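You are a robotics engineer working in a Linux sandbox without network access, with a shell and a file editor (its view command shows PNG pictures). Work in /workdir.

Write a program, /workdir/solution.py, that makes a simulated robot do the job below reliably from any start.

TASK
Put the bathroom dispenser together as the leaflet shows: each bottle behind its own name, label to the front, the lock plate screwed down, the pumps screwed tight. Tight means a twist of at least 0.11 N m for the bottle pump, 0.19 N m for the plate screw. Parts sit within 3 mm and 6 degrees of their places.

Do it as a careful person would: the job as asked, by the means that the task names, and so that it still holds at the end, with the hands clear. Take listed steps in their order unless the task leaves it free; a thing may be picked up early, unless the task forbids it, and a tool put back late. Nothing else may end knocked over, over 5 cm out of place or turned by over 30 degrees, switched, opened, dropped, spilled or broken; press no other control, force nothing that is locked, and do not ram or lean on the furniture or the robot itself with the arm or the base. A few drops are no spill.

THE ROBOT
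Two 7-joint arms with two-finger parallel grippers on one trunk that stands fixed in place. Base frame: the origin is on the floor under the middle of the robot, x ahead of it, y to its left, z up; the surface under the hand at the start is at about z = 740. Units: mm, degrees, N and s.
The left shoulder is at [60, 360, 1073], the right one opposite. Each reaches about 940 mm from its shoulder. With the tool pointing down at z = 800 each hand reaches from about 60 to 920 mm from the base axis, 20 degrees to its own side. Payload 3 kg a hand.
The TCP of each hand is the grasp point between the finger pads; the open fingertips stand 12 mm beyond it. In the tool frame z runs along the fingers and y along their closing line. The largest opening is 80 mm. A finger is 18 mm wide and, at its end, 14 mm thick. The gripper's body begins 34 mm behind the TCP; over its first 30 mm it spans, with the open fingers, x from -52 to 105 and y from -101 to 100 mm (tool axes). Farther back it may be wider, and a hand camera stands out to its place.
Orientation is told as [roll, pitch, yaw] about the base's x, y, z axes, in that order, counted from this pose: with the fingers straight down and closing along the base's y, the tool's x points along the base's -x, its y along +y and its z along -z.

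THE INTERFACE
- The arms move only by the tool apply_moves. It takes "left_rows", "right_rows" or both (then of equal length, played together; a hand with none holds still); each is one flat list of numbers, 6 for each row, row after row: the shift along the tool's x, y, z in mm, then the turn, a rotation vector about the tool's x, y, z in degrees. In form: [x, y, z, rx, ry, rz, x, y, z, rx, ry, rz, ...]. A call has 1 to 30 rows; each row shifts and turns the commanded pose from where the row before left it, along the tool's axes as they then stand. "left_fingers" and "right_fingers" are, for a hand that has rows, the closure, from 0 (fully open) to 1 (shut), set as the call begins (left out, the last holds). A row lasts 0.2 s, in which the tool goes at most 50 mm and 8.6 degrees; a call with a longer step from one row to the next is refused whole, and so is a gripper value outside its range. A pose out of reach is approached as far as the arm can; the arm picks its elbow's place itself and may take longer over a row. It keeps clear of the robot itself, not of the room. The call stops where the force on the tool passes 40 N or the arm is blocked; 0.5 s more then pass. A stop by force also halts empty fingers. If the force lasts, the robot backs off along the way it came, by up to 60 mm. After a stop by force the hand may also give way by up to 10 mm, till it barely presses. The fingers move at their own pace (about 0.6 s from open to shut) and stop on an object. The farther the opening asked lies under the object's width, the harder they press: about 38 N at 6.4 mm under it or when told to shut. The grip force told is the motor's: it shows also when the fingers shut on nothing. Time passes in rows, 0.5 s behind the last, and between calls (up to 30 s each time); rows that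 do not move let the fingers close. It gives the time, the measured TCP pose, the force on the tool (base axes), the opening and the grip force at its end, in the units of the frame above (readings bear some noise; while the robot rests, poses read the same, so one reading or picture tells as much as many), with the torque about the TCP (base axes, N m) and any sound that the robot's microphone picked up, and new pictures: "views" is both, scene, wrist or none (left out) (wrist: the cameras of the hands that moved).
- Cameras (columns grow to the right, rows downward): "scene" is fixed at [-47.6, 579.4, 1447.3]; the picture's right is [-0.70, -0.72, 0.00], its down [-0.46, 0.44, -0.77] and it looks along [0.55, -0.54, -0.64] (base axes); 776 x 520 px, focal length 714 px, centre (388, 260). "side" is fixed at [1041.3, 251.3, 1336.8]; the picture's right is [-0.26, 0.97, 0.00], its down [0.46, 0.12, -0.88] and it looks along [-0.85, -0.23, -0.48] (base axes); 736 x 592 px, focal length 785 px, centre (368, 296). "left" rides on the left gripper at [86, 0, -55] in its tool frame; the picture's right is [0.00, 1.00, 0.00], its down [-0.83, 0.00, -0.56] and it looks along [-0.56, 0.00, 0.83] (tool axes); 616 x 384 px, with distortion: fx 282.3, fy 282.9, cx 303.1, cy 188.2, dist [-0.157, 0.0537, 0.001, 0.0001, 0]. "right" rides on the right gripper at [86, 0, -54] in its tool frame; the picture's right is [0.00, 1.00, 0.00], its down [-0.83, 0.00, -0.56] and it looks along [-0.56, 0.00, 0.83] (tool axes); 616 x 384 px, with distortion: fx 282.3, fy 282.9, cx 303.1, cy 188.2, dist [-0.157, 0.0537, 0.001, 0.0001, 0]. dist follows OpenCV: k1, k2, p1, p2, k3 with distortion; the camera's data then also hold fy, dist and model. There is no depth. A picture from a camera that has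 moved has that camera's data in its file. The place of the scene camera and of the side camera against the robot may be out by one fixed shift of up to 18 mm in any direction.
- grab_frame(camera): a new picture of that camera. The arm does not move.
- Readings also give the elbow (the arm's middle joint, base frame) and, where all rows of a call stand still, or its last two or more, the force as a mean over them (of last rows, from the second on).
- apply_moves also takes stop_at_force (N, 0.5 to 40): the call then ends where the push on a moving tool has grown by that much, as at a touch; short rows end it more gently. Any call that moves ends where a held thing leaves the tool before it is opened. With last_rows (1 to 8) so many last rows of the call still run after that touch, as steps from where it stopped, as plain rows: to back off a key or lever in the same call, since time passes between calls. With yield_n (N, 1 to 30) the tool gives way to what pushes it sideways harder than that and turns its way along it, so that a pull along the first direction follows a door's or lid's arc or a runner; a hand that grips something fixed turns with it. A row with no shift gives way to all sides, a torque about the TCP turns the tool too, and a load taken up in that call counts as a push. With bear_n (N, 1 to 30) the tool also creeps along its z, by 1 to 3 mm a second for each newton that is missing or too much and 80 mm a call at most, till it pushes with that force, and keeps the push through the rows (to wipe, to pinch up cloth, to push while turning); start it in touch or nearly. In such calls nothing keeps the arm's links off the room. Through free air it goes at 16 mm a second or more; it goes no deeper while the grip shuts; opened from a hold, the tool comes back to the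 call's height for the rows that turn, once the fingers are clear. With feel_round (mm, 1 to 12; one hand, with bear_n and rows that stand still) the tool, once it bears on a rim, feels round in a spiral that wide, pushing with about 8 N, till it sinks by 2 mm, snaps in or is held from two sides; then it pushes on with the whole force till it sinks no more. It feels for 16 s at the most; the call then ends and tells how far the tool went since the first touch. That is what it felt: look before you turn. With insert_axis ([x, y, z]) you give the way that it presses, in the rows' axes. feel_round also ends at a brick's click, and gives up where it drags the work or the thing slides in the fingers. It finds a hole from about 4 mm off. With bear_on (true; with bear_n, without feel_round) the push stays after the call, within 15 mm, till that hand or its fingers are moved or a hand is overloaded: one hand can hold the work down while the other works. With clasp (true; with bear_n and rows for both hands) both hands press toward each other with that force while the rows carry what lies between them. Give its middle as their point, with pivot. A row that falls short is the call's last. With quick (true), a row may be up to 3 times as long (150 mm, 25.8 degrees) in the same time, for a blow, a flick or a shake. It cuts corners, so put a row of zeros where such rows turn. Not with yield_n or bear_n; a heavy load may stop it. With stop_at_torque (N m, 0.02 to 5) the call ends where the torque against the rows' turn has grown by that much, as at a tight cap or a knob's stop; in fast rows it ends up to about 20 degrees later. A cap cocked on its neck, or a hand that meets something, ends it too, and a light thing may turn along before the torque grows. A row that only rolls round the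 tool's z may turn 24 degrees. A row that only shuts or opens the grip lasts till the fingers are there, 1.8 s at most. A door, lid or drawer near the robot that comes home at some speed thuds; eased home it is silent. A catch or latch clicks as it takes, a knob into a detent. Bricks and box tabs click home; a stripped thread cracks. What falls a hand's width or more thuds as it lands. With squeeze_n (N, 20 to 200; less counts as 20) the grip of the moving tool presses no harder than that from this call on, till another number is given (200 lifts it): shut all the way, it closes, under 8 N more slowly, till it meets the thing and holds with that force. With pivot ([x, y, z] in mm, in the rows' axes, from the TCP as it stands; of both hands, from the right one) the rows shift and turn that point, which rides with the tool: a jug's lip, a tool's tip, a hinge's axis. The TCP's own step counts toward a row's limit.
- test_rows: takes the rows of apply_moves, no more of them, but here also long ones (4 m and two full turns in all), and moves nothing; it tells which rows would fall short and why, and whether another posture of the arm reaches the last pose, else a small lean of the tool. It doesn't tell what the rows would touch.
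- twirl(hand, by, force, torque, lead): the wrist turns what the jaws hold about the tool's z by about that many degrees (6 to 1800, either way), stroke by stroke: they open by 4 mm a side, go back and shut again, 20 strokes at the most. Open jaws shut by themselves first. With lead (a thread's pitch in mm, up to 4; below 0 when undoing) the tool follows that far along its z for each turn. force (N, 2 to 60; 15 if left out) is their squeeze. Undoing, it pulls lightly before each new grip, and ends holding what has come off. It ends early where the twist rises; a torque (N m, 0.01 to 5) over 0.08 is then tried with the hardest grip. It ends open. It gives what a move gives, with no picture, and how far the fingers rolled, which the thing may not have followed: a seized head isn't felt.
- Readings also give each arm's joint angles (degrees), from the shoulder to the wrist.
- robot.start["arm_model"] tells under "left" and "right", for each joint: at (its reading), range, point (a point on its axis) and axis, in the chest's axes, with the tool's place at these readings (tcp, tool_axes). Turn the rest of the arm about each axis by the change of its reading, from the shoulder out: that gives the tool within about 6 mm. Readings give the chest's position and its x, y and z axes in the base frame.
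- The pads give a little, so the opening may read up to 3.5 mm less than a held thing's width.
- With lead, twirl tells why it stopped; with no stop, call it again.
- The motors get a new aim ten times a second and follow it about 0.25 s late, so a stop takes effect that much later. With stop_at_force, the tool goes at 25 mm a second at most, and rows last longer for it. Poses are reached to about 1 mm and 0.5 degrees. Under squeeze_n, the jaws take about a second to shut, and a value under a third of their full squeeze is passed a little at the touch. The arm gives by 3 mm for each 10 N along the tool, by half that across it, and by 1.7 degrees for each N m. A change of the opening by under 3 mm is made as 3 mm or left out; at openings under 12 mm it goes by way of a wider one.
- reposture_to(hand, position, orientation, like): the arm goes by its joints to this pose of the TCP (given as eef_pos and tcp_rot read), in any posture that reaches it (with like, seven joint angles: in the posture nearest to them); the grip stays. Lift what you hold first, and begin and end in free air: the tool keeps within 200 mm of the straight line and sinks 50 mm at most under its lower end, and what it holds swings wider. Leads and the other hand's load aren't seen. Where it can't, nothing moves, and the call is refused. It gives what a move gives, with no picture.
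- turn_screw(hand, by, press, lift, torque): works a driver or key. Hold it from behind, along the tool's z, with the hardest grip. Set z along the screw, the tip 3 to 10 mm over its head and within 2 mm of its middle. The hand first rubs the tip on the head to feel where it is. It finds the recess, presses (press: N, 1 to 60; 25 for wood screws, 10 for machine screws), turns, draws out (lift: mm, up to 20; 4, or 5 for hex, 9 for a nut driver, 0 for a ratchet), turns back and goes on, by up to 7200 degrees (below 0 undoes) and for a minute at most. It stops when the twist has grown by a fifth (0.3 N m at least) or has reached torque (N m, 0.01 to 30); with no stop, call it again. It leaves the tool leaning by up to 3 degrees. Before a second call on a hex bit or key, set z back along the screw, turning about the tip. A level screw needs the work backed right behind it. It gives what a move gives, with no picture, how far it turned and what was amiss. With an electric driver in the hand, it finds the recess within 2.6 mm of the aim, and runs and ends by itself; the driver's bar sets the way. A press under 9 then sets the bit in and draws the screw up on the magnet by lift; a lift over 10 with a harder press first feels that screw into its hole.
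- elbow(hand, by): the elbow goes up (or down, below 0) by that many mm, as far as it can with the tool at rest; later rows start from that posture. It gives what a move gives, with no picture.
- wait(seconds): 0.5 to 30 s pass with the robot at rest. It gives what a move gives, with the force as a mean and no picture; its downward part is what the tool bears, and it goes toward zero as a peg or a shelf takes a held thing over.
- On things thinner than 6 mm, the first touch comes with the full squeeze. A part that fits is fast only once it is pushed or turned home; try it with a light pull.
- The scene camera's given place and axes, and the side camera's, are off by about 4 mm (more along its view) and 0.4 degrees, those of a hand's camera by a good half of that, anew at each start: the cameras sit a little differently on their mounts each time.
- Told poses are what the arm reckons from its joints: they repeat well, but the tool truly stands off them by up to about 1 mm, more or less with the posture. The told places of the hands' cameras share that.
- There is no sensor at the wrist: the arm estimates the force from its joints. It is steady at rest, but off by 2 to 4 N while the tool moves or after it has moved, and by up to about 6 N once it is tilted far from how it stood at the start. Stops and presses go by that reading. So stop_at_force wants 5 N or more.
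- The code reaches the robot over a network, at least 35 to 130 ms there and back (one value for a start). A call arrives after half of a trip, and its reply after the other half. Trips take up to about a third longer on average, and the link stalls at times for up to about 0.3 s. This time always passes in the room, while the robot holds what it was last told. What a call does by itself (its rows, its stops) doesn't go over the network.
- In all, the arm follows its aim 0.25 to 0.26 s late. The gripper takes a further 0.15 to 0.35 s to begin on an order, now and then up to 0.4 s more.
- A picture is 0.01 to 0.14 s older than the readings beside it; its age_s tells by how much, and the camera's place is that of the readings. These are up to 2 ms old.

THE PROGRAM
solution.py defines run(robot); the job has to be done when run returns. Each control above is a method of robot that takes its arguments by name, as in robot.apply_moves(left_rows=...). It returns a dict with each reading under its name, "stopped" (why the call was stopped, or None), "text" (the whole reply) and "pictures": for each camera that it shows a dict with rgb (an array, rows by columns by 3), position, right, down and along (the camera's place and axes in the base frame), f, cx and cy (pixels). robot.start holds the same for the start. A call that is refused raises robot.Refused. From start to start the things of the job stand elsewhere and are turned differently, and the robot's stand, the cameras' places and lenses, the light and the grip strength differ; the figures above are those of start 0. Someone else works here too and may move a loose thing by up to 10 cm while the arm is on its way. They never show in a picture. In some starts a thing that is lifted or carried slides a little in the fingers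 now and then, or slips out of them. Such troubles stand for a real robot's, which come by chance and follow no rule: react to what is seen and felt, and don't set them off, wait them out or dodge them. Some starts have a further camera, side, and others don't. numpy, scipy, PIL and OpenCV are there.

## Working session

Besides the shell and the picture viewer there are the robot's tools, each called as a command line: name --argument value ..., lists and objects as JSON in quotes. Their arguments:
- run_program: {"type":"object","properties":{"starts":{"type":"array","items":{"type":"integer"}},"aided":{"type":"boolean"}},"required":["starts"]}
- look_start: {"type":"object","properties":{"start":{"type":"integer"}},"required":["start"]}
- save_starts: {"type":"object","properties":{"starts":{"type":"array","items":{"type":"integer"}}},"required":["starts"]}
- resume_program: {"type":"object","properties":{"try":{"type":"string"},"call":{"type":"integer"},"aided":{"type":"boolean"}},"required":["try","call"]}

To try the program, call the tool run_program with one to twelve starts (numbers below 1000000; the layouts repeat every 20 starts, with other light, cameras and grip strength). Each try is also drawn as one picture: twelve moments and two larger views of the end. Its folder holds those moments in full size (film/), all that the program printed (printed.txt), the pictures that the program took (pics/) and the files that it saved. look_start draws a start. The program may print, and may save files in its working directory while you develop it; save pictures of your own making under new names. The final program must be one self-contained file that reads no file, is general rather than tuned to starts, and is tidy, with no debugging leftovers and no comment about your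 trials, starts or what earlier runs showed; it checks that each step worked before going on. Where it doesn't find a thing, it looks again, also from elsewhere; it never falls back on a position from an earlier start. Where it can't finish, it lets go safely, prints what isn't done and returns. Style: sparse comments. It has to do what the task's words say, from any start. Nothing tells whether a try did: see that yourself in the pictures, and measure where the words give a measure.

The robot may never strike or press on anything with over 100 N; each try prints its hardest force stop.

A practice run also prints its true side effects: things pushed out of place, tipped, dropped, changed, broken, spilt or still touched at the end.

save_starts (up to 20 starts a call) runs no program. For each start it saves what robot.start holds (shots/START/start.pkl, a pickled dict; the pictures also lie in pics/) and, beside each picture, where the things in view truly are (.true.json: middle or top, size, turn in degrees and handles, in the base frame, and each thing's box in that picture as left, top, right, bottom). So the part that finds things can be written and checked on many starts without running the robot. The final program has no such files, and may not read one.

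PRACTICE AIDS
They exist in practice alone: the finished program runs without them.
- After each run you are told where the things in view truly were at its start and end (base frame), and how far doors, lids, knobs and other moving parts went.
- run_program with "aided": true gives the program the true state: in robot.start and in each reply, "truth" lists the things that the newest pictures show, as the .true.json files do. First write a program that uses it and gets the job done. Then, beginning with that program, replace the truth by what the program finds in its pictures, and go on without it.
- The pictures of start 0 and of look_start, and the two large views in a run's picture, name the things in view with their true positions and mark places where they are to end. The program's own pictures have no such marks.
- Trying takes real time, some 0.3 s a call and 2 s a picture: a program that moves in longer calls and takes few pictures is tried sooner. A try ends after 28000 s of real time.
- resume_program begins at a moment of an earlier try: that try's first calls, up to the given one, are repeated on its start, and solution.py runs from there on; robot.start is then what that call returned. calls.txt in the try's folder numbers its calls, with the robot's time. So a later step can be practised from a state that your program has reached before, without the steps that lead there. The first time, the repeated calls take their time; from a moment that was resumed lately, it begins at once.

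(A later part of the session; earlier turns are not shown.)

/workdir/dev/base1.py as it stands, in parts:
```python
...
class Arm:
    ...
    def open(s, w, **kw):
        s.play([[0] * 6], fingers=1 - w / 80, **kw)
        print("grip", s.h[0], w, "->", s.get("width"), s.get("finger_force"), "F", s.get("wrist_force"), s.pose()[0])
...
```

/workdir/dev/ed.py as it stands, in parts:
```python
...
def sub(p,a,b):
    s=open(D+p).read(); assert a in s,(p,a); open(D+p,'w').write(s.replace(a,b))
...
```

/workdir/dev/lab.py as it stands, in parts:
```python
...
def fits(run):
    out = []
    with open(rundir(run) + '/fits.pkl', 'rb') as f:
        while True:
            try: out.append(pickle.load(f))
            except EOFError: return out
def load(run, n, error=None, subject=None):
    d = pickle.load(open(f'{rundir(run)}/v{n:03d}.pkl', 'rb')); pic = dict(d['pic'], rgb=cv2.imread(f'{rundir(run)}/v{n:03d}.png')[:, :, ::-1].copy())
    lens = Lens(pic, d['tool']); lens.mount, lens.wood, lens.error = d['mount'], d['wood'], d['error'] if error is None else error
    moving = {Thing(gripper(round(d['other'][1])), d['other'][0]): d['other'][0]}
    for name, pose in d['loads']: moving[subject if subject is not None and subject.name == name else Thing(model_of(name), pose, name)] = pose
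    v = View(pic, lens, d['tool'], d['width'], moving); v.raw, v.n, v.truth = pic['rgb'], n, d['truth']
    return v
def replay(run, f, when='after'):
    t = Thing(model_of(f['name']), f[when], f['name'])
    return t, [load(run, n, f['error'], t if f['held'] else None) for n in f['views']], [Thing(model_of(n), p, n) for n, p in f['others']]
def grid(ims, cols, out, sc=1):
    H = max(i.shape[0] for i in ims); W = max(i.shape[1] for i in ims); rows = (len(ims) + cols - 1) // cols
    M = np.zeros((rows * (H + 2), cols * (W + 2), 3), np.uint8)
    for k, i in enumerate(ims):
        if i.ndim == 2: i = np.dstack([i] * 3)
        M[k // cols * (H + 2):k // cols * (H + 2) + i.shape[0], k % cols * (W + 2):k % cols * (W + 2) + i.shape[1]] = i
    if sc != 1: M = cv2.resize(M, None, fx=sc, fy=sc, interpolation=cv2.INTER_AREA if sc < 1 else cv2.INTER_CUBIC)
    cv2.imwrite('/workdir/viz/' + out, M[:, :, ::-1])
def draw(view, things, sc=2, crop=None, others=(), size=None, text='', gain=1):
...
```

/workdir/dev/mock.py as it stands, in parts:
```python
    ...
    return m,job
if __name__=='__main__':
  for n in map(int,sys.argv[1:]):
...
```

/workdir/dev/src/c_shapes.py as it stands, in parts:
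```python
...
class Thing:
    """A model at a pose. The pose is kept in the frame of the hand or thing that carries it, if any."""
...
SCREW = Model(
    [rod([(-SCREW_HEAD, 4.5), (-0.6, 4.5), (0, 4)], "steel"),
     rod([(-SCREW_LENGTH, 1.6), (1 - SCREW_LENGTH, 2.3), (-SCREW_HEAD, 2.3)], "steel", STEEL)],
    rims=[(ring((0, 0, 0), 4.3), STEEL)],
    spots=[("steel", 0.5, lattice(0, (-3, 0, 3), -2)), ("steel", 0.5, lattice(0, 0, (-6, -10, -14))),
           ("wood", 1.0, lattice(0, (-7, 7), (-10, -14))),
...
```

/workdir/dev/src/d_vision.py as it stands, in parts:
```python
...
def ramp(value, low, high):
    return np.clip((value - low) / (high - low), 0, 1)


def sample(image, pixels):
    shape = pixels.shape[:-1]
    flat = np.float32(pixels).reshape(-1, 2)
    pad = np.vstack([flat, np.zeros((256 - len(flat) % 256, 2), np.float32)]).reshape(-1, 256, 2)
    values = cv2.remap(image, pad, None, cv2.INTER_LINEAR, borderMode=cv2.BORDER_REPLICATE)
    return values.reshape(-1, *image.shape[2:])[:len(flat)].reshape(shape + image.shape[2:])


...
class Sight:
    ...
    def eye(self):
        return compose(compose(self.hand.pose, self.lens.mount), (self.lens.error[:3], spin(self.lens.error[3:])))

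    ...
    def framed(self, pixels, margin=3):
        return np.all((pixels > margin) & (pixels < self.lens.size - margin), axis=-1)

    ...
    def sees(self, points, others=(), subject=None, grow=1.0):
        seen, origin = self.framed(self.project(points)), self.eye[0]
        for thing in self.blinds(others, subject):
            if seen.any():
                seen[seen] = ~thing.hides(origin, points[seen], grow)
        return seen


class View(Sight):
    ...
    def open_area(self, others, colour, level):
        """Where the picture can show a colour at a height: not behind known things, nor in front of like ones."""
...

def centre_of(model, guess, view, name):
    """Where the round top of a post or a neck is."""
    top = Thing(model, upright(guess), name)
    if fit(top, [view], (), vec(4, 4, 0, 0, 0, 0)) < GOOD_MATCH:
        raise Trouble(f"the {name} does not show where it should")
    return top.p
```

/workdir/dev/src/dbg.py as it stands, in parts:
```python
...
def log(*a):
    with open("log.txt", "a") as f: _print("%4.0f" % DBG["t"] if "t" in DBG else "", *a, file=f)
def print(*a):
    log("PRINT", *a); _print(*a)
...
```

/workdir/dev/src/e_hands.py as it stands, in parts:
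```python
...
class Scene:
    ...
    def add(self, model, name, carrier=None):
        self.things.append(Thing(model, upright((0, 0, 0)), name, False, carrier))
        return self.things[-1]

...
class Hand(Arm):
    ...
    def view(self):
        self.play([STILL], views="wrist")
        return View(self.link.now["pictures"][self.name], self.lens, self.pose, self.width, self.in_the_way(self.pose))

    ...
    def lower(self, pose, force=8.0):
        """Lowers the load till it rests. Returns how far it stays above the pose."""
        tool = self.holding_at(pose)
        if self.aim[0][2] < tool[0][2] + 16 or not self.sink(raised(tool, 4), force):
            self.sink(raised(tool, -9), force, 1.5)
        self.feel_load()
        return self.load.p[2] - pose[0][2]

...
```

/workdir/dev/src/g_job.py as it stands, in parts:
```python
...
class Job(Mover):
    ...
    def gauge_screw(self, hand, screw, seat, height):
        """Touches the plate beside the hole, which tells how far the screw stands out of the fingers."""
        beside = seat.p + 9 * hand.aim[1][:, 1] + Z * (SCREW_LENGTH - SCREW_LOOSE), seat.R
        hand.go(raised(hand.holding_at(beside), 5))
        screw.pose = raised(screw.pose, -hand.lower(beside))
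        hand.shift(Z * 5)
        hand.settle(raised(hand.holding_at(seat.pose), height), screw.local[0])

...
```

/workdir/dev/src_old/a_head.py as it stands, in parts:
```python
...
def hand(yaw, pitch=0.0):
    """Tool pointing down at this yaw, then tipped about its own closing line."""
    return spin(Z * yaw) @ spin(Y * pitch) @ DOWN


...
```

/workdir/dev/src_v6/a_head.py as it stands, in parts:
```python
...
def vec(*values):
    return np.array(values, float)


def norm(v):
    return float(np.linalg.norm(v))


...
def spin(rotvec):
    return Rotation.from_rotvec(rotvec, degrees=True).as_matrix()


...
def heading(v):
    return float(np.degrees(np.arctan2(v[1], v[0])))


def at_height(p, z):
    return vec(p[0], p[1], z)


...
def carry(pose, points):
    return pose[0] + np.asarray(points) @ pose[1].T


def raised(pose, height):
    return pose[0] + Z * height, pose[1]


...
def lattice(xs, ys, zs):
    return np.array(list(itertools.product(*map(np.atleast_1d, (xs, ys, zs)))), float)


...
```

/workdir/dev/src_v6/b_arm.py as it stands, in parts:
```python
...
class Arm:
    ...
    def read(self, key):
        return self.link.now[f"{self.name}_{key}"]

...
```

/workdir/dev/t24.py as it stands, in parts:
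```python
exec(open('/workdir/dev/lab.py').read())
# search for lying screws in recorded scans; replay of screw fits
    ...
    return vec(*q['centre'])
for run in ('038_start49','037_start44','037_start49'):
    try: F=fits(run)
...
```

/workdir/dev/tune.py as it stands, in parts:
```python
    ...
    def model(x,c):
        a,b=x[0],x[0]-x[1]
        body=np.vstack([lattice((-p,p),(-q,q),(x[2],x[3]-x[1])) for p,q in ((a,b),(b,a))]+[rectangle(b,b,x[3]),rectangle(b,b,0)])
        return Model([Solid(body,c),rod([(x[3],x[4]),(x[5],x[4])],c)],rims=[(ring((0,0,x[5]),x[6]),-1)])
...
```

```bash
cd /workdir; grep -vE "view |fit screw +m0\.[0-3]" runs/040_start49/log.txt | cut -c1-175 | head -130
```

```text
 ===== put in the left screw call 217
 # start_screw  call 217
 # find screw call 217
 523 # spot screw   call 223
 523   fit screw      m0.44 v54,55,56 [444.6  86.6 766.1] yaw 0.0 tilt 0.0 d [-1.2 -2.   0. ] 0.0  | err  -1.4  -1.4   5.1 tyaw -14 tilt 78
 523   fit screw      m0.82 v54,55,56 [439.8  93.4 755.3] yaw 132.5 tilt 78.0 d [-0.  -1.2  0. ] 0.5  | err  -0.9  -0.3   0.7 tyaw -14 tilt 78
 523   fit screw      m0.56 v54,55,56 [440.8  92.5 755.3] yaw -46.4 tilt 78.0 d [-1.6  2.   0. ] 1.1  | err -10.6  10.2   0.7 tyaw -14 tilt 78
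 523   fit screw      m0.52 v54,55,56 [450.6  85.1 755.3] yaw -40.1 tilt 78.0 d [0.3 3.2 0. ] 7.5  | err  -1.4   2.2   0.7 tyaw -14 tilt 78
 536   fit screw      m0.67 v57 [443.1  90.4 755.3] yaw 131.4 tilt 78.0 d [ 3.3 -3.1  0. ] 1.1  | err   2.3  -3.5   0.7 tyaw -14 tilt 78
 536   fit screw      m0.47 v57 [444.5  90.8 755.3] yaw -50.9 tilt 78.0 d [-1.2  3.3  0. ] 2.4  | err  -6.4   8.9   0.7 tyaw -14 tilt 78
 536   fit screw      m0.45 v57 [447.1  81.6 755.3] yaw -68.5 tilt 78.0 d [-6.3  2.9  0. ] 19.9  | err  -1.7   0.9   0.7 tyaw -14 tilt 78
 536 # fetch screw  call 227
 536   plan screw ('2.37', 'left', 'yaw -49 z4 lean-0 open20') 0.2s
 536 # pick screw  call 227
 540   fit screw      m0.70 v58 [444.   90.7 755.3] yaw 128.3 tilt 78.0 d [0.9 0.4 0. ] 3.1  | err   2.9  -3.4   0.7 tyaw -14 tilt 78
 540   fit screw      m0.58 v58 [444.8  88.4 755.3] yaw -52.4 tilt 78.0 d [-1.6  0.7  0. ] 0.7  | err  -5.9   6.6   0.7 tyaw -14 tilt 78
 540   fit screw      m0.57 v58 [448.9  81.2 755.3] yaw -62.5 tilt 78.0 d [-4.8  2.7  0. ] 10.8  | err  -0.7   0.1   0.7 tyaw -14 tilt 78
 542 PRINT Could not put in the left screw: the screw is not where it was.
 553 # find holder call 240
 561   fit holder     m0.99 v60 [ 615.3 -100.5  750.1] yaw -1.8 tilt 0.0 d [ 2.6 -0.4  0. ] 1.8  | err  -0.7   0.5   2.1 tyaw -2 tilt 0
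 561 ===== put in the left screw call 244
 561 # start_screw  call 244
 561   plan screw ('0.38', 'left', 'yaw 128 z4 lean-0 open20') 0.0s
 561 # find screw call 244
 586 # spot screw   call 255
 586   fit screw      m0.62 v63,64,65 [458.5   1.4 755.3] yaw 105.3 tilt 78.0 d [ 0.7 -2.2  0. ] 2.7  | err   0.6  -3.1   0.7 tyaw -29 tilt 78
 586   fit screw      m0.45 v63,64,65 [459.8  -0.2 755.3] yaw -60.8 tilt 78.0 d [0.2 2.2 0. ] 13.9  | err  -4.0   9.6   0.7 tyaw -29 tilt 78
 586   fit screw      m0.44 v63,64,65 [460.2  -9.3 755.3] yaw -75.2 tilt 78.0 d [-2.4  4.4  0. ] 0.5  | err  -1.8   1.3   0.7 tyaw -29 tilt 78
 586   fit screw      m0.52 v63,64,65 [464.1  -5.6 755.3] yaw -41.4 tilt 78.0 d [0.3 1.3 0. ] 6.6  | err  -1.8   2.6   0.7 tyaw -29 tilt 78
 586   fit screw      m0.45 v63,64,65 [459.3  -4.8 755.3] yaw 138.3 tilt 78.0 d [-1.9 -1.8  0. ] 0.3  | err   5.2  -7.0   0.7 tyaw -29 tilt 78
 586   fit screw      m0.64 v63,64,65 [458.3   2.5 755.3] yaw 110.9 tilt 78.0 d [ 5.9 -2.3  0. ] 27.6  | err   1.1  -1.8   0.7 tyaw -29 tilt 78
 586   fit screw      m0.45 v63,64,65 [460.4   0.5 755.3] yaw -22.7 tilt 78.0 d [-2.   1.4  0. ] 10.7  | err  -6.8   6.5   0.7 tyaw -29 tilt 78
 586   fit screw      m0.48 v63,64,65 [456.1   1.7 755.3] yaw 169.7 tilt 78.0 d [-0.7 -0.2  0. ] 12.4  | err   3.8   3.3   0.7 tyaw -29 tilt 78
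 586   fit screw      m0.61 v63,64,65 [458.7   1.6 757.2] yaw 111.6 tilt 64.1 d [ 2.3 -3.5 -4.4] 9.6  | err   1.3  -2.1   0.8 tyaw -29 tilt 78
 586   fit screw      m0.67 v63,64,65 [458.8   1.4 757.5] yaw 113.3 tilt 61.2 d [ 2.5 -3.7 -6.3] 6.7  | err   1.6  -2.0   0.7 tyaw -29 tilt 78
 586   fit screw      m0.63 v63,64,65 [458.7   2.1 756.8] yaw 104.9 tilt 75.5 d [ 0.9 -3.  -2. ] 11.9  | err   0.7  -2.4   1.8 tyaw -29 tilt 78
 586   fit screw      m0.63 v63,64,65 [458.6   2.1 756.6] yaw 106.2 tilt 79.6 d [ 0.8 -3.  -2. ] 17.4  | err   0.8  -2.4   2.1 tyaw -29 tilt 78
 586   fit screw      m0.64 v63,64,65 [458.9   1.4 756.3] yaw 104.3 tilt 72.8 d [ 1.  -2.2  0.8] 6.3  | err   0.8  -3.0   1.0 tyaw -29 tilt 78
 586   fit screw      m0.65 v63,64,65 [458.9   2.1 756.8] yaw 68.1 tilt 148.4 d [ 1.   3.  -0.2] 17.4  | err   0.1   9.1  10.6 tyaw -29 tilt 78
 586   fit screw      m0.72 v63,64,65 [458.7   0.8 755.7] yaw 81.7 tilt 40.8 d [ -0.6  -5.8 -12.3] 5.5  | err  -2.1  -1.3  -3.3 tyaw -29 tilt 78
 586   fit screw      m0.40 v63,64,65 [559.9 201.5 894.1] yaw -117.6 tilt 159.4 d [ 1.6 -1.6 -1.9] 14.2  | err  98.0 202.4 148.6 tyaw -29 tilt 78
 586   fit screw      m0.60 v63,64,65 [458.7   2.3 756.7] yaw 64.1 tilt 152.3 d [0.9 1.7 0.8] 5.0  | err   0.1   8.8  10.8 tyaw -29 tilt 78
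 586   fit screw      m0.48 v63,64,65 [460.8  -3.7 756.6] yaw -64.7 tilt 89.5 d [-0.1  1.8 -2.3] 7.7  | err  -2.6   6.6   3.5 tyaw -29 tilt 78
 586   fit screw      m0.60 v63,64,65 [460.7  -7.9 753.6] yaw -73.1 tilt 107.9 d [-0.1 -2.5 -5. ] 10.9  | err  -1.5   2.4   3.0 tyaw -29 tilt 78
 586   fit screw      m0.71 v63,64,65 [458.8   1.1 755.7] yaw 77.4 tilt 45.1 d [ -3.6  -7.  -10.4] 20.2  | err  -2.0  -1.6  -3.0 tyaw -29 tilt 78
 586   fit screw      m0.58 v63,64,65 [459.1   1.6 757.7] yaw -25.4 tilt 36.5 d [ -4.8  -0.5 -10.4] 30.9  | err  -4.6   7.6  -1.8 tyaw -29 tilt 78
 586   fit screw      m0.47 v63,64,65 [460.3   1.1 757. ] yaw -56.4 tilt 106.4 d [-3.6  5.  -1.2] 8.3  | err  -4.0  10.5   6.3 tyaw -29 tilt 78
 586   fit screw      m0.48 v63,64,65 [458.5   0.5 758.6] yaw 167.1 tilt 131.7 d [ 2.2 -1.6  0.8] 15.8  | err   4.4   2.2  10.9 tyaw -29 tilt 78
 586   fit screw      m0.53 v63,64,65 [459.9   0.8 757.6] yaw -119.5 tilt 138.9 d [ 0.5 -4.3  0.6] 5.3  | err  -3.0  -0.7  10.6 tyaw -29 tilt 78
 586   fit screw      m0.58 v63,64,65 [551.6 189.4 900. ] yaw -37.0 tilt 145.4 d [ 0.8 -6.2  3. ] 42.5  | err  95.8 190.7 153.6 tyaw -29 tilt 78
 586   fit screw      m0.45 v63,64,65 [564.6 203.6 892.6] yaw -90.1 tilt 57.7 d [0.2 3.5 0.6] 19.1  | err 104.6 213.3 135.3 tyaw -29 tilt 78
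 586   fit screw      m0.52 v63,64,65 [459.    2.1 757.5] yaw -79.7 tilt 123.5 d [-3.4  4.5 -0.2] 18.9  | err  -2.2  11.7   8.9 tyaw -29 tilt 78
 586   fit screw      m0.58 v63,64,65 [458.8   1.6 758.6] yaw 116.2 tilt 55.5 d [ 2.4 -5.  -7.4] 8.2  | err   1.7  -1.4   1.1 tyaw -29 tilt 78
 586   fit screw      m0.64 v63,64,65 [458.3   2.3 756. ] yaw 108.7 tilt 88.6 d [ 0.5 -1.2 -2.2] 22.4  | err   0.9  -2.2   2.8 tyaw -29 tilt 78
 598   fit screw      m0.67 v66 [457.6   1.1 755.3] yaw 108.1 tilt 78.0 d [-0.7 -1.4  0. ] 2.9  | err   0.0  -3.4   0.7 tyaw -29 tilt 78
 598   fit screw      m0.47 v66 [458.7  -0.9 755.3] yaw -65.5 tilt 78.0 d [-0.1  1.7  0. ] 6.4  | err  -4.6   9.2   0.7 tyaw -29 tilt 78
 598   fit screw      m0.60 v66 [461.1  -9.8 755.3] yaw -68.6 tilt 78.0 d [-1.3  4.   0. ] 3.3  | err  -1.7   0.4   0.7 tyaw -29 tilt 78
 598 # fetch screw  call 257
 598   plan screw None 0.0s
 598 # shift screw  call 257
 598   plan screw ('3.64', 'left', 'yaw 153 z-7 lean20 open40 skew45 off14') 0.8s
 598   plan screw ('5.07', 'left', 'yaw -27 z-14 lean-0 open30 skew45 off12') 0.8s
 598   plan screw ('5.07', 'left', 'yaw -27 z-14 lean-0 open30 skew45 off12') 0.8s
 598   plan screw ('3.64', 'left', 'yaw -27 z-7 lean20 open40 skew45 off14') 0.8s
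 598   plan screw ('4.96', 'left', 'yaw -27 z-8 lean-0 open40 skew45 off14') 0.9s
 598   plan screw ('2.81', 'right', 'yaw -40 z-8 lean-0 open80 skew32 off32') 0.7s
 598   plan screw ('2.50', 'left', 'yaw -27 z-3 lean-0 open60 skew45 off24') 0.7s
 598   plan screw ('2.89', 'left', 'yaw -27 z-7 lean20 open40 skew45 off14') 0.7s
 598   plan screw ('2.50', 'left', 'yaw -27 z-3 lean-0 open60 skew45 off24') 0.7s
 598   plan screw ('2.50', 'left', 'yaw -27 z-3 lean-0 open60 skew45 off24') 0.7s
 598   plan screw ('2.50', 'left', 'yaw -27 z-3 lean-0 open60 skew45 off24') 0.7s
 598   plan screw ('2.89', 'left', 'yaw -27 z-7 lean20 open40 skew45 off14') 0.8s
 598   plan screw ('2.50', 'left', 'yaw -27 z-3 lean-0 open60 skew45 off24') 0.7s
 598   plan screw ('2.50', 'left', 'yaw -27 z-3 lean-0 open60 skew45 off24') 0.7s
 598   plan screw ('2.50', 'left', 'yaw -27 z-3 lean-0 open60 skew45 off24') 0.7s
 598   plan screw ('2.89', 'left', 'yaw 153 z-7 lean20 open40 skew45 off14') 0.8s
 598   plan screw ('2.89', 'left', 'yaw 153 z-7 lean20 open40 skew45 off14') 0.8s
 598   plan screw ('2.89', 'left', 'yaw 153 z-7 lean20 open40 skew45 off14') 0.8s
 598   plan screw ('5.04', 'right', 'yaw -27 z-14 lean-0 open30 skew45 off12') 0.8s
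 598   plan screw ('2.50', 'left', 'yaw -27 z-3 lean-0 open60 skew45 off24') 0.7s
 598   plan screw ('2.50', 'left', 'yaw -27 z-3 lean-0 open60 skew45 off24') 0.7s
 598   plan screw ('2.89', 'left', 'yaw 153 z-7 lean20 open40 skew45 off14') 0.7s
 598   plan screw ('2.50', 'left', 'yaw -27 z-3 lean-0 open60 skew45 off24') 0.7s
 598   plan screw ('2.50', 'left', 'yaw -27 z-3 lean-0 open60 skew45 off24') 0.7s
 598   plan screw ('5.04', 'right', 'yaw -27 z-14 lean-0 open30 skew45 off12') 0.8s
 598   plan screw ('2.50', 'left', 'yaw -27 z-3 lean-0 open60 skew45 off24') 0.7s
 598   plan screw ('2.50', 'left', 'yaw -27 z-3 lean-0 open60 skew45 off24') 0.7s
 598   plan screw ('2.50', 'left', 'yaw -27 z-3 lean-0 open60 skew45 off24') 0.7s
 598   plan screw ('2.50', 'left', 'yaw -27 z-3 lean-0 open60 skew45 off24') 0.7s
 598   plan screw ('2.50', 'left', 'yaw -27 z-3 lean-0 open60 skew45 off24') 0.7s
 598   plan screw ('2.50', 'left', 'yaw -27 z-3 lean-0 open60 skew45 off24') 0.8s
 598   plan screw ('2.50', 'left', 'yaw -27 z-3 lean-0 open60 skew45 off24') 0.7s
 598   plan screw ('2.88', 'right', 'yaw -27 z-7 lean20 open40 skew45 off14') 0.7s
 598   plan screw ('2.50', 'left', 'yaw -27 z-3 lean-0 open60 skew45 off24') 0.8s
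 598   plan screw ('2.50', 'left', 'yaw -27 z-3 lean-0 open60 skew45 off24') 0.7s
 598   plan screw ('2.83', 'left', 'yaw -40 z-8 lean-0 open80 skew32 off32') 0.8s
 598   plan screw ('5.69', 'right', 'yaw -27 z-7 lean20 open40 skew45 off14') 1.0s
 598   plan screw ('2.50', 'left', 'yaw -27 z-3 lean-0 open60 skew45 off24') 0.7s
 598   plan screw ('2.89', 'left', 'yaw 153 z-7 lean20 open40 skew45 off14') 0.8s
 598   plan screw ('2.50', 'left', 'yaw -27 z-3 lean-0 open60 skew45 off24') 0.7s
 598   plan screw ('2.50', 'left', 'yaw -27 z-3 lean-0 open60 skew45 off24') 0.7s
 598   plan screw ('2.50', 'left', 'yaw -27 z-3 lean-0 open60 skew45 off24') 0.8s
 598   plan screw ('2.50', 'left', 'yaw -27 z-3 lean-0 open60 skew45 off24') 0.7s
 598   plan screw ('2.74', 'left', 'yaw -40 z-8 lean-0 open80 skew32 off32') 0.8s
 598   plan screw ('2.51', 'left', 'yaw -40 z-8 lean-0 open80 skew32 off32') 0.8s
 598   plan screw ('2.70', 'left', 'yaw -40 z-8 lean-0 open80 skew32 off32') 0.7s
 598   plan screw ('2.89', 'left', 'yaw 153 z-7 lean20 open40 skew45 off14') 0.8s
 598   plan screw ('2.50', 'left', 'yaw -27 z-3 lean-0 open60 skew45 off24') 0.8s
 598   plan screw ('2.50', 'left', 'yaw -27 z-3 lean-0 open60 skew45 off24') 0.8s
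 598   plan screw ('2.89', 'left', 'yaw 153 z-7 lean20 open40 skew45 off14') 0.8s
 598   plan screw ('2.50', 'left', 'yaw -27 z-3 lean-0 open60 skew45 off24') 0.7s
 598   plan screw ('2.89', 'left', 'yaw 153 z-7 lean20 open40 skew45 off14') 0.8s
 598   plan screw ('2.50', 'left', 'yaw -27 z-3 lean-0 open60 skew45 off24') 0.8s
 598   plan screw ('2.50', 'left', 'yaw -27 z-3 lean-0 open60 skew45 off24') 0.7s
 598   plan screw ('2.50', 'left', 'yaw -27 z-3 lean-0 open60 skew45 off24') 0.8s
 598   plan screw ('2.50', 'left', 'yaw -27 z-3 lean-0 open60 skew45 off24') 0.7s
 598   plan screw ('2.50', 'left', 'yaw -27 z-3 lean-0 open60 skew45 off24') 0.7s
 598   plan screw ('2.50', 'left', 'yaw -27 z-3 lean-0 open60 skew45 off24') 0.8s
 598   plan screw ('2.50', 'left', 'yaw -27 z-3 lean-0 open60 skew45 off24') 0.8s
 598   plan screw ('2.50', 'left', 'yaw -27 z-3 lean-0 open60 skew45 off24') 0.8s
 598   plan screw ('2.50', 'left', 'yaw -27 z-3 lean-0 open60 skew45 off24') 0.7s
 598   plan screw ('2.50', 'left', 'yaw -27 z-3 lean-0 open60 skew45 off24') 0.7s
 598   plan screw ('2.50', 'right', 'yaw -40 z-8 lean-0 open80 skew32 off32') 0.6s
 598   plan screw ('2.50', 'left', 'yaw -27 z-3 lean-0 open60 skew45 off24') 0.8s
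 598   plan screw ('2.50', 'left', 'yaw -27 z-3 lean-0 open60 skew45 off24') 0.8s
 598   plan screw ('2.50', 'left', 'yaw -27 z-3 lean-0 open60 skew45 off24') 0.7s
 598   plan screw ('2.50', 'left', 'yaw -27 z-3 lean-0 open60 skew45 off24') 0.8s
 598   plan screw ('2.89', 'left', 'yaw 153 z-7 lean20 open40 skew45 off14') 0.8s
 598   plan screw ('5.18', 'right', 'yaw -27 z-3 lean-0 open60 skew45 off24') 0.9s
 598   plan screw ('2.50', 'left', 'yaw -27 z-3 lean-0 open60 skew45 off24') 0.8s
```

```bash
cd /workdir; grep -vE "view |fit screw +m0\.[0-3]|plan screw|v63,64,65" runs/040_start49/log.txt | sed -n '34,200p' | grep -vE "v[0-9]+,[0-9]+,|tilt 78.0" | cut -c1-150 | head -60; cat > dev/t25.py <<'E'
exec(open('/workdir/dev/lab.py').read())
run=sys.argv[1]; F=fits(run); ims=[]
for n in map(int,sys.argv[2:]):
    fs=[f for f in F if f['views']==[n] and f['name']=='screw']
    f=fs[0]; t,views,others=replay(run,f); v=views[0]
    z=4*np.linalg.norm(t.p-v.eye[0])/200*1.5
    z=float(np.round(z))
    ims+= [draw(v,[],sc=z,crop=t.middle,size=(220,220),text='%d m%.2f'%(n,f['match'])), draw(v,[t],sc=z,crop=t.middle,size=(220,220),others=others)]
grid(ims,4,'m1.png')
E
grep -E "fit screw .* v[0-9]+ .*tilt 78" runs/040_start49/log.txt | awk '{print $5}' | uniq | tr '\n' ' '
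```

```text
 637   settle -> None l [484.8   3.2 783.4] [0.1, 12.1, -25.7] F [-0.4, 1.8, 0.5] Tz -0.06 w 59.8
 638   sink -> False l [485.2   2.4 764.4] [0.1, 12.1, -25.6] F [-0.4, 0.9, 1.8] Tz 0.06 w 59.8
 640   close_on -> None l [484.9   2.  764.5] [0.1, 11.9, -25.3] F [-1.4, -0.5, 0.9] Tz 0.2 w 13.9
 643    >> stopped in row 3 (left hand): the held thing left the tool; the commanded pose is now the measured one
 643 PRINT Could not put in the left screw: the left arm was stopped: stopped in row 3 (left hand): the held thing left the tool; the commanded pose i
 650 # find holder call 273
 660   fit holder     m0.98 v69 [617.5 -99.6 750.1] yaw -1.1 tilt 0.0 d [2.2 0.9 0. ] 0.7  | err  -0.5   1.4   2.1 tyaw -1 tilt 0
 660 ===== put in the left screw call 277
 660 # start_screw  call 277
 660 # find screw call 277
 672 # spot screw   call 283
 683 # fetch screw  call 285
 683 # shift screw  call 285
 683 PRINT Could not put in the left screw: no hand can get at the screw.
 696 # find holder call 294
 702   fit holder     m0.95 v74 [ 617.4 -100.   750.1] yaw -1.1 tilt 0.0 d [-0.1 -0.4  0. ] 0.0  | err  -0.6   1.0   2.1 tyaw -1 tilt 0
 702 ===== put in the left screw call 297
 702 # start_screw  call 297
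 702 # find screw call 297
 706 # fetch screw  call 299
 706 # shift screw  call 299
 706 PRINT Could not put in the left screw: no hand can get at the screw.
 716 # find holder call 307
 719   fit holder     m0.96 v76 [ 617.7 -100.1  750.1] yaw -1.1 tilt 0.0 d [ 0.3 -0.1  0. ] 0.0  | err  -0.3   0.9   2.1 tyaw -1 tilt 0
 719 ===== put in the left screw call 310
 719 # start_screw  call 310
 719 # find screw call 310
 721 # fetch screw  call 312
 721 # shift screw  call 312
 754 # pick screw  call 313
 768   settle -> None l [482.5   1.1 784. ] [-0.1, -11.9, 142.9] F [-1.1, -1.4, -0.6] Tz -0.15 w 39.7
 770   sink -> False l [482.6   0.9 764.5] [-0.1, -11.9, 142.9] F [-1.1, 0.2, 1.3] Tz 0.11 w 39.6
 772   close_on -> None l [483.7   2.9 764.6] [0.1, -12.1, 143.2] F [0.1, 3.5, 1.6] Tz 0.21 w 14.2
 773    >> stopped in row 3 (left hand): the held thing left the tool; the commanded pose is now the measured one
 773 PRINT Could not put in the left screw: the left arm was stopped: stopped in row 3 (left hand): the held thing left the tool; the commanded pose i
 781 # find holder call 331
 793   fit holder     m0.96 v80 [ 617.6 -100.8  750.1] yaw -1.1 tilt 0.0 d [-0.1 -0.7  0. ] 0.1  | err  -0.4   0.2   2.1 tyaw -1 tilt 0
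 793 ===== put in the left screw call 335
 793 # start_screw  call 335
 793 # find screw call 335
 804 # spot screw   call 341
 814 # fetch screw  call 343
 819 # pick screw  call 344
 828   settle -> None l [473.5  12.1 782.9] [0.1, 12.2, -53.1] F [-0.4, -0.4, -0.5] Tz -0.1 w 19.8
 829   sink -> False l [473.7  12.9 764.5] [-0.1, 11.8, -53.1] F [-1.2, -1.2, 0.9] Tz -0.13 w 19.8
 831   close_on -> None l [473.6  13.  764.5] [-0.1, 11.8, -53.1] F [-1.2, -1.3, 1.0] Tz -0.14 w 7.9
 833 # hover   call 354
 839   fit screw      m0.72 v87 [619.7  22.3 976. ] yaw -91.0 tilt 0.2 d [-0.   0.8 -0. ] 0.0 HELD | err  -0.3   0.3  -1.0 tyaw -16 tilt 5
 839   fit lock plate m0.78 v87 [ 618.9 -100.6  872.1] yaw -0.6 tilt 0.0 d [1.5 0.2 0. ] 0.4  | err   0.9   0.4  -0.4 tyaw -1 tilt 0
 844   settle -> None l [620.2  28.4 902.1] [-52.0, 89.9, 37.4] F [-0.5, -3.6, -4.0] Tz 0.11 w 7.9
 845   fit screw      m0.65 v88 [620.2  20.8 897.9] yaw -90.5 tilt 0.1 d [ 0.1 -0.  -0. ] 0.0 HELD | err   0.2  -0.2  -1.1 tyaw -16 tilt 5
 845   fit screw      m0.66 v88 [620.2  20.6 897.7] yaw -90.5 tilt 1.1 d [ 0.1 -0.3 -0.3] 1.0 HELD | err   0.3  -0.3  -1.3 tyaw -16 tilt 5
 845   fit lock plate m0.90 v88 [ 619.  -100.8  872.1] yaw -0.6 tilt 0.0 d [ 0.1 -0.1  0. ] 0.1  | err   1.0   0.2  -0.4 tyaw -1 tilt 0
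 846   settle -> None l [620.2  28.5 902.1] [-51.8, 89.9, 37.6] F [-0.5, -3.7, -3.9] Tz 0.12 w 7.9
 848    >> stopped in row 8 (left hand): the force on the tool changed by as much as was asked; the commanded pose now lies on the row's line
 848   sink -> True l [611.1  29.3 896.2] [-52.1, 89.9, 37.4] F [-0.5, -4.6, -3.5] Tz 0.15 w 7.9
 848   lower -> -1.1 l [611.1  29.3 896.2] [-52.1, 89.9, 37.4] F [-0.5, -4.6, -3.5] Tz 0.15 w 7.9
 850   settle -> None l [620.2  28.8 895.2] [88.3, 89.7, 177.6] F [-1.7, -3.2, -4.2] Tz 0.25 w 7.9
 851   fit screw      m0.82 v89 [620.   26.1 897.9] yaw -90.6 tilt 0.3 d [ 0.   4.7 -0.1] 0.0 HELD | err  -0.1   5.1   4.9 tyaw -16 tilt 3
 851   fit screw hole m0.91 v89 [620.1  21.8 877.1] yaw 0.0 tilt 0.0 d [-0.1  0.6  0. ] 0.0  | err   0.1   0.8  -8.4 tyaw -16 tilt 3
v57 v58 v59 v61 v62 v66 v67 v68 v73 v75 v77 v78 v79 v84 v85 v86 
```

```bash
cd /workdir; python3 dev/t25.py 040_start49 57 58 66 68 73 79 85 86; grep -E "fit screw .* v(68|73|79|85|86) .*tilt 78" runs/040_start49/log.txt | cut -c1-150
```

```text
 636   fit screw      m0.58 v68 [460.1   0.2 755.3] yaw 109.7 tilt 78.0 d [ 1.4 -0.8  0. ] 9.1  | err   2.7  -4.2   0.7 tyaw -29 tilt 78
 636   fit screw      m0.38 v68 [460.2   0.3 755.3] yaw -43.4 tilt 78.0 d [-1.2  3.8  0. ] 26.9  | err  -5.5   8.7   0.7 tyaw -29 tilt 78
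 636   fit screw      m0.43 v68 [462.  -13.7 755.3] yaw -86.5 tilt 78.0 d [-3.4  0.9  0. ] 16.2  | err   1.5  -2.8   0.7 tyaw -29 tilt 78
 683   fit screw      m0.70 v73 [469.4   4.2 755.3] yaw 82.6 tilt 78.0 d [ 2.5 -0.1  0. ] 12.2  | err  -0.6  -0.6   0.7 tyaw 92 tilt 78
 683   fit screw      m0.40 v73 [464.5   0.4 755.3] yaw -100.9 tilt 78.0 d [-4.4  0.1  0. ] 3.5  | err  -3.0  11.1   0.7 tyaw 92 tilt 78
 683   fit screw      m0.47 v73 [467.9  -9.9 755.3] yaw -85.8 tilt 78.0 d [0.5 1.5 0. ] 11.6  | err  -1.7   0.9   0.7 tyaw 92 tilt 78
 765   fit screw      m0.75 v79 [467.1   5.  755.3] yaw 98.0 tilt 78.0 d [-1.6  0.5  0. ] 13.5  | err  -0.8   0.2   0.7 tyaw 92 tilt 78
 765   fit screw      m0.56 v79 [466.3   0.4 755.3] yaw -109.7 tilt 78.0 d [-1.3 -0.7  0. ] 27.7  | err  -0.0  10.8   0.7 tyaw 92 tilt 78
 765   fit screw      m0.36 v79 [466.3  -6.9 755.3] yaw -82.3 tilt 78.0 d [-2.9  3.7  0. ] 0.3  | err  -3.7   3.9   0.7 tyaw 92 tilt 78
 825   fit screw      m0.75 v85 [472.7  10.5 755.3] yaw 131.8 tilt 78.0 d [-0.3 -1.8  0. ] 12.6  | err   0.9  -1.4   0.7 tyaw 165 tilt 78
 825   fit screw      m0.58 v85 [475.9   6.3 755.3] yaw -57.5 tilt 78.0 d [ 0.6 -1.3  0. ] 9.3  | err  -5.3   6.9   0.7 tyaw 165 tilt 78
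 825   fit screw      m0.73 v85 [482.8   1.4 755.3] yaw -39.9 tilt 78.0 d [-0.3  2.6  0. ] 8.3  | err  -0.2   0.4   0.7 tyaw 165 tilt 78
 827   fit screw      m0.74 v86 [474.4  10.6 755.3] yaw 126.9 tilt 78.0 d [1.7 0.1 0. ] 4.9  | err   2.0  -1.7   0.7 tyaw 165 tilt 78
 827   fit screw      m0.49 v86 [476.4   7.8 755.3] yaw -33.8 tilt 78.0 d [-0.3  0.4  0. ] 19.3  | err  -7.1   6.2   0.7 tyaw 165 tilt 78
 827   fit screw      m0.46 v86 [483.7   2.5 755.3] yaw -41.5 tilt 78.0 d [0.  4.4 0. ] 11.6  | err   0.9   1.6   0.7 tyaw 165 tilt 78
```

View /workdir/viz/m1.png

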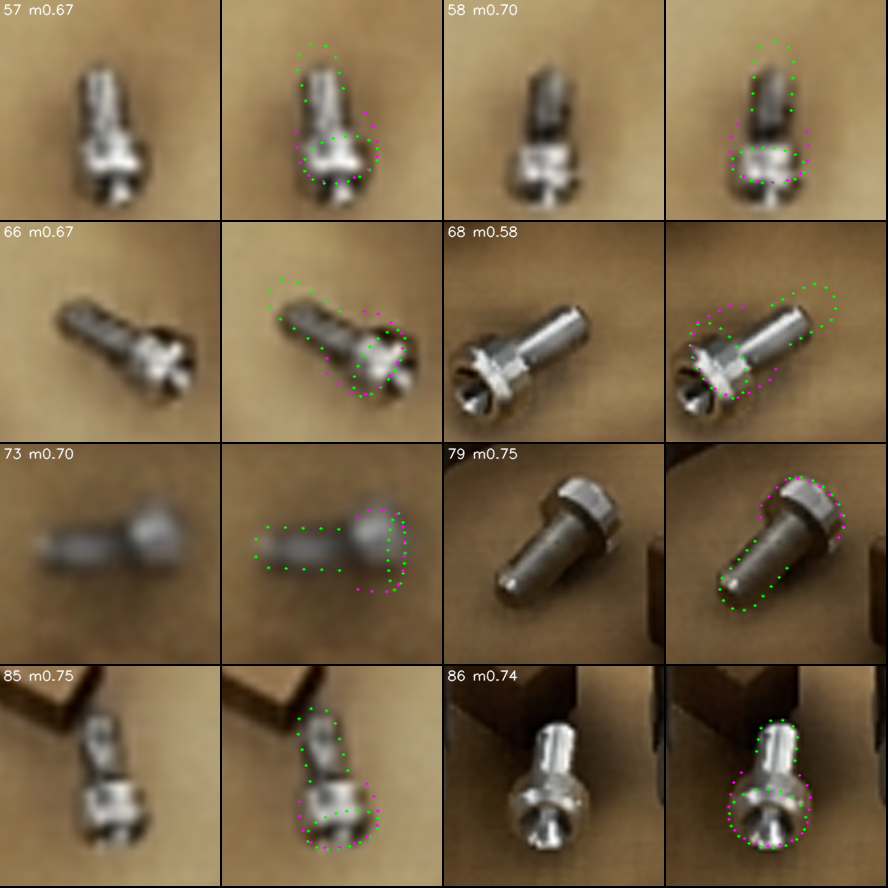

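```bash
cd /workdir; python3 - <<'E'
exec(open('/workdir/dev/ed.py').read())
sub('g_job.py','''        screw.pose = raised(screw.pose, -hand.lower(beside))
''','''        gap = hand.lower(beside)
        screw.pose = raised(screw.pose, -gap)
''')
sub('d_vision.py','''def centre_of(''','''def speck(view, centre, across, others):
    """The picture round a point, enlarged, as a map of what stands out from its ground. Also the way into that map."""
    scale = 2 * norm(centre - view.eye[0]) / view.lens.focal[0]
    middle, half = view.project(centre), across
    pixels = (lattice(np.arange(-half, half + 1), np.arange(-half, half + 1), 0)[:, 1::-1] / scale + middle).reshape(2 * half + 1, -1, 2)
    logs = np.log(sample(view.rgb, pixels))
    def odd(image, size):
        coded = np.uint8(np.clip(128 + 100 * (image - np.median(image)), 0, 255))
        return (np.float32(coded) - cv2.medianBlur(coded, size)) / 100
    pale = odd(logs[..., 2] - logs[..., 0], 51)
    fine = odd(logs[..., 1], K2)
    found = np.clip(ramp(pale, 0.02, PALE) + ramp(np.abs(fine), 0.03, FINE), 0, 1)
    found *= sample(view.open_area(others, "wood", centre[2]), pixels) * view.framed(pixels)
    return np.float32(found), lambda points: (view.project(points) - middle) * scale + half

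K2, PALE, FINE = 21, 0.25, 0.4


def blot(thing, views, others=(), reach=9):
    """Moves a small lying thing onto the area that stands out in the views. Returns how well they match."""
    centre, size = thing.middle, 28
    views = [view for view in views if view.sees(thing.marks, others, thing).mean() > 0.6]
    maps = [speck(view, centre, size + 2 * reach + 10, others) for view in views]
    grid = centre + lattice(*[np.arange(-reach, reach + 0.1, 0.5)] * 2, 0)
    best = 0.0, thing.pose
    for yaw in range(0, 360, 5) if views else ():
        R = spin(Z * yaw) @ thing.R
        p, scores = centre - R @ thing.model.middle, []
        for image, project in maps:
            shape = np.zeros((2 * size + 1,) * 2, np.uint8)
            for solid in thing.model.solids:
                corners = project(carry((p, R), solid.corners)) - project(centre) + size
                cv2.fillConvexPoly(shape, cv2.convexHull(np.int32(16 * corners)), 255, cv2.LINE_8, 4)
            likeness = cv2.matchTemplate(image + np.float32(np.indices(image.shape).sum(0) % 2 * 0.1), cv2.GaussianBlur(np.float32(shape), (0, 0), 1), cv2.TM_CCOEFF_NORMED)
            scores.append(sample(likeness, project(grid) - size))
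        score = np.mean(scores, axis=0)
        if score.max() > best[0]:
            best = score.max(), (p + grid[score.argmax()] - centre, R)
    thing.match, thing.pose = best
    return thing.match


def centre_of(''')
E
cat > dev/t26.py <<'E'
exec(open('/workdir/dev/lab.py').read())
# area match of lying screws against the truth
import json
data=[]
for run in ('040_start49','038_start49'):
    seen=set()
    for f in fits(run):
        if f['name']=='screw' and not f['held']:
            for n in f['views']:
                if n in seen or n>100: continue
                seen.add(n); t,_,others=replay(run,dict(f,views=[])); v=load(run,n,f['error'])
                T=[q for q in v.truth if q['name'].endswith('screw') and q['tilt']>60 and q['centre'][2]<757]
                if T:
                    c=vec(*T[0]['centre']); R=spin(Y*78); t.pose=at_height(c-R@SCREW.middle+(3,-2,0),755.3),R
                    if v.sees(t.marks,others).mean()>.9: data.append((run,v,c,t.pose,others))
def ev(show=False):
    E=[];ims=[]
    for run,v,c,pose,others in data:
        t=Thing(SCREW,pose); t0=time.time(); m=blot(t,[v],others); E.append((m,norm((t.middle-c)[:2]),heading(t.R[:,2]),norm(c-v.eye[0]),v.n))
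        if show:
            z=float(np.round(3*norm(c-v.eye[0])/200)); a=draw(v,[t],sc=z,crop=t.middle,size=(110,110),text='%d %.2f'%(v.n,m))
            im=speck(v,t.middle,55,others)[0]; ims+=[a,np.uint8(255*im[::-1,::-1])[:110,:110]]
    if show: grid(ims[:48],8,'m1.png')
    return np.array(E),time.time()-t0
if __name__=='__main__':
    E,dt=ev(True); print(len(E),'%.2fs'%dt); print(np.round(E[:,0],2)); print(np.round(E[:,1],1)); print(E[:,2].astype(int))
E
python3 dev/t26.py
```

```text
49 0.14s
[0.93 0.94 0.93 0.93 0.95 0.94 0.95 0.95 0.93 0.95 0.95 0.94 0.86 0.92 0.94 0.96 0.94 0.91 0.79 0.8  0.76 0.74 0.94 0.92 0.89 0.84 0.88 0.89 0.89 0.86 0.95 0.93 0.93 0.93 0.91 0.93 0.94 0.92 0.94 0.87 0.94 0.92 0.88
 0.91 0.91 0.95 0.95 0.94 0.82]
[1.  3.2 1.5 1.8 1.1 1.6 0.5 0.5 1.8 3.  0.7 0.7 1.1 1.  1.6 1.1 1.5 0.7 0.5 1.1 2.1 1.4 0.7 1.1 1.8 0.7 1.  1.6 1.5 1.8 1.  4.6 2.5 3.2 2.5 1.1 3.9 3.5 3.6 2.1 1.  4.5 8.1 2.1 1.  1.1 1.1 1.1 1.8]
[125 125 135 125 130 109 115 115 109 109 115 115 115  95  95  95  95 130 135 135 135 -59 125 135 130 119 125 119 125 125 125 125 135 130 125 125 125 125 130 125 125 125 -64 130 135 125 125 130 130]
```

View /workdir/viz/m1.png

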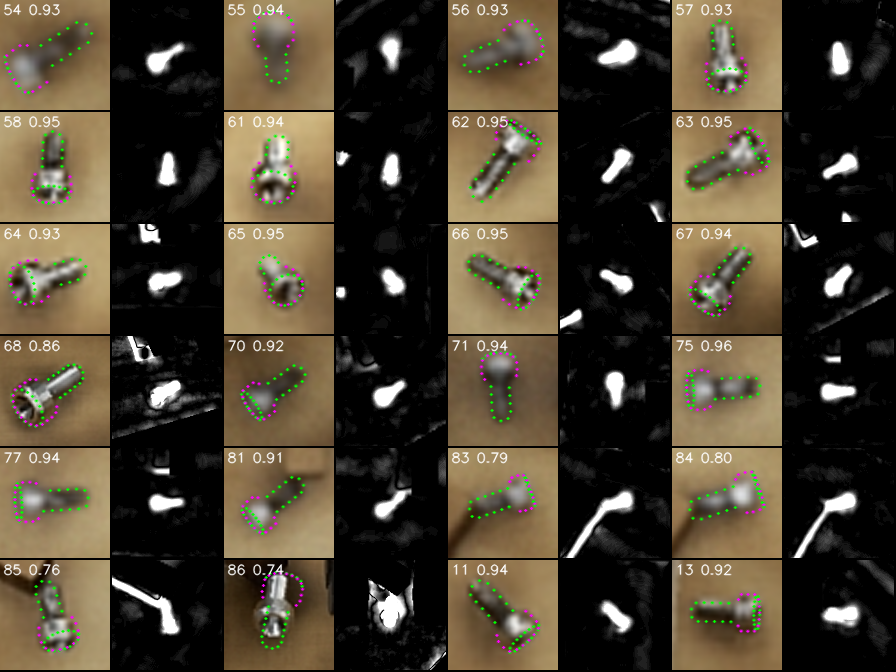

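```bash
cd /workdir; cat > dev/t27.py <<'E'
__name__='x'
exec(open('/workdir/dev/t26.py').read())
def mk(mode):
    def speck(view, centre, half, others):
        scale = 2 * norm(centre - view.eye[0]) / view.lens.focal[0]
        middle = view.project(centre)
        pixels = (lattice(np.arange(-half, half + 1), np.arange(-half, half + 1), 0)[:, 1::-1] / scale + middle).reshape(2 * half + 1, -1, 2)
        st = sample(view.maps['steel'], pixels); sh=sample(view.shade,pixels)
        fine = ramp(np.abs(sh-cv2.GaussianBlur(sh,(0,0),3)),0.03,0.25)
        logs=np.log(sample(view.rgb,pixels)); c=logs[...,2]-logs[...,0]
        pale=c-cv2.morphologyEx(cv2.GaussianBlur(c,(0,0),1.5),cv2.MORPH_OPEN,np.ones((25,25)))
        g=cv2.dilate(st,np.ones((7,7)))
        found={'A':st,'B':np.clip(st+fine*g,0,1),'C':np.clip(2*st,0,1),'D':np.clip(1.5*st+fine*g,0,1)*ramp(pale+fine,0,0.15),'E':np.sqrt(st)*ramp(pale,0,.2)}[mode]
        found = found*sample(view.open_area(others, "steel", centre[2]), pixels) * view.framed(pixels)
        return np.float32(found), lambda points: (view.project(points) - middle) * scale + half
    return speck
for mode in 'ABCDE':
    speck=mk(mode); E,_=ev(); ok=E[:,2]>0
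    print(mode,'m mean %.2f min'%E[:,0].mean(),np.sort(E[:,0])[:5],'flips',E[~ok][:,[4,0]].ravel(),'err med %.1f'%np.median(E[:,1]),'close',E[E[:,3]<150][:,:3].ravel())
E
python3 dev/t27.py
```

```text
A m mean 0.82 min [0.49 0.61 0.65 0.67 0.67] flips [61.    0.87 65.    0.82 66.    0.67 68.    0.49 72.    0.67] err med 1.8 close [  0.81   1.41 110.     0.86   2.83 130.     0.89   1.41 125.  ]
B m mean 0.86 min [0.53 0.64 0.68 0.77 0.79] flips [86.    0.89 68.    0.53 72.    0.68] err med 1.6 close [  0.91   1.41 115.     0.89   0.71 -55.     0.87   2.92 125.  ]
C m mean 0.81 min [0.49 0.52 0.55 0.56 0.56] flips [61.    0.87 65.    0.87 66.    0.49 68.    0.52 72.    0.66] err med 1.8 close [  0.84   1.41 110.     0.87   2.83 130.     0.91   1.41 125.  ]
D m mean 0.91 min [0.66 0.71 0.85 0.86 0.87] flips [86.    0.89 68.    0.71 72.    0.85] err med 1.5 close [  0.92   1.41 115.     0.89   0.71 -55.     0.87   2.92 125.  ]
E m mean 0.87 min [0.65 0.67 0.78 0.79 0.8 ] flips [61.    0.88 68.    0.65 72.    0.81] err med 1.8 close [  0.83   1.41 110.     0.88   2.83 130.     0.91   1.41 125.  ]
```

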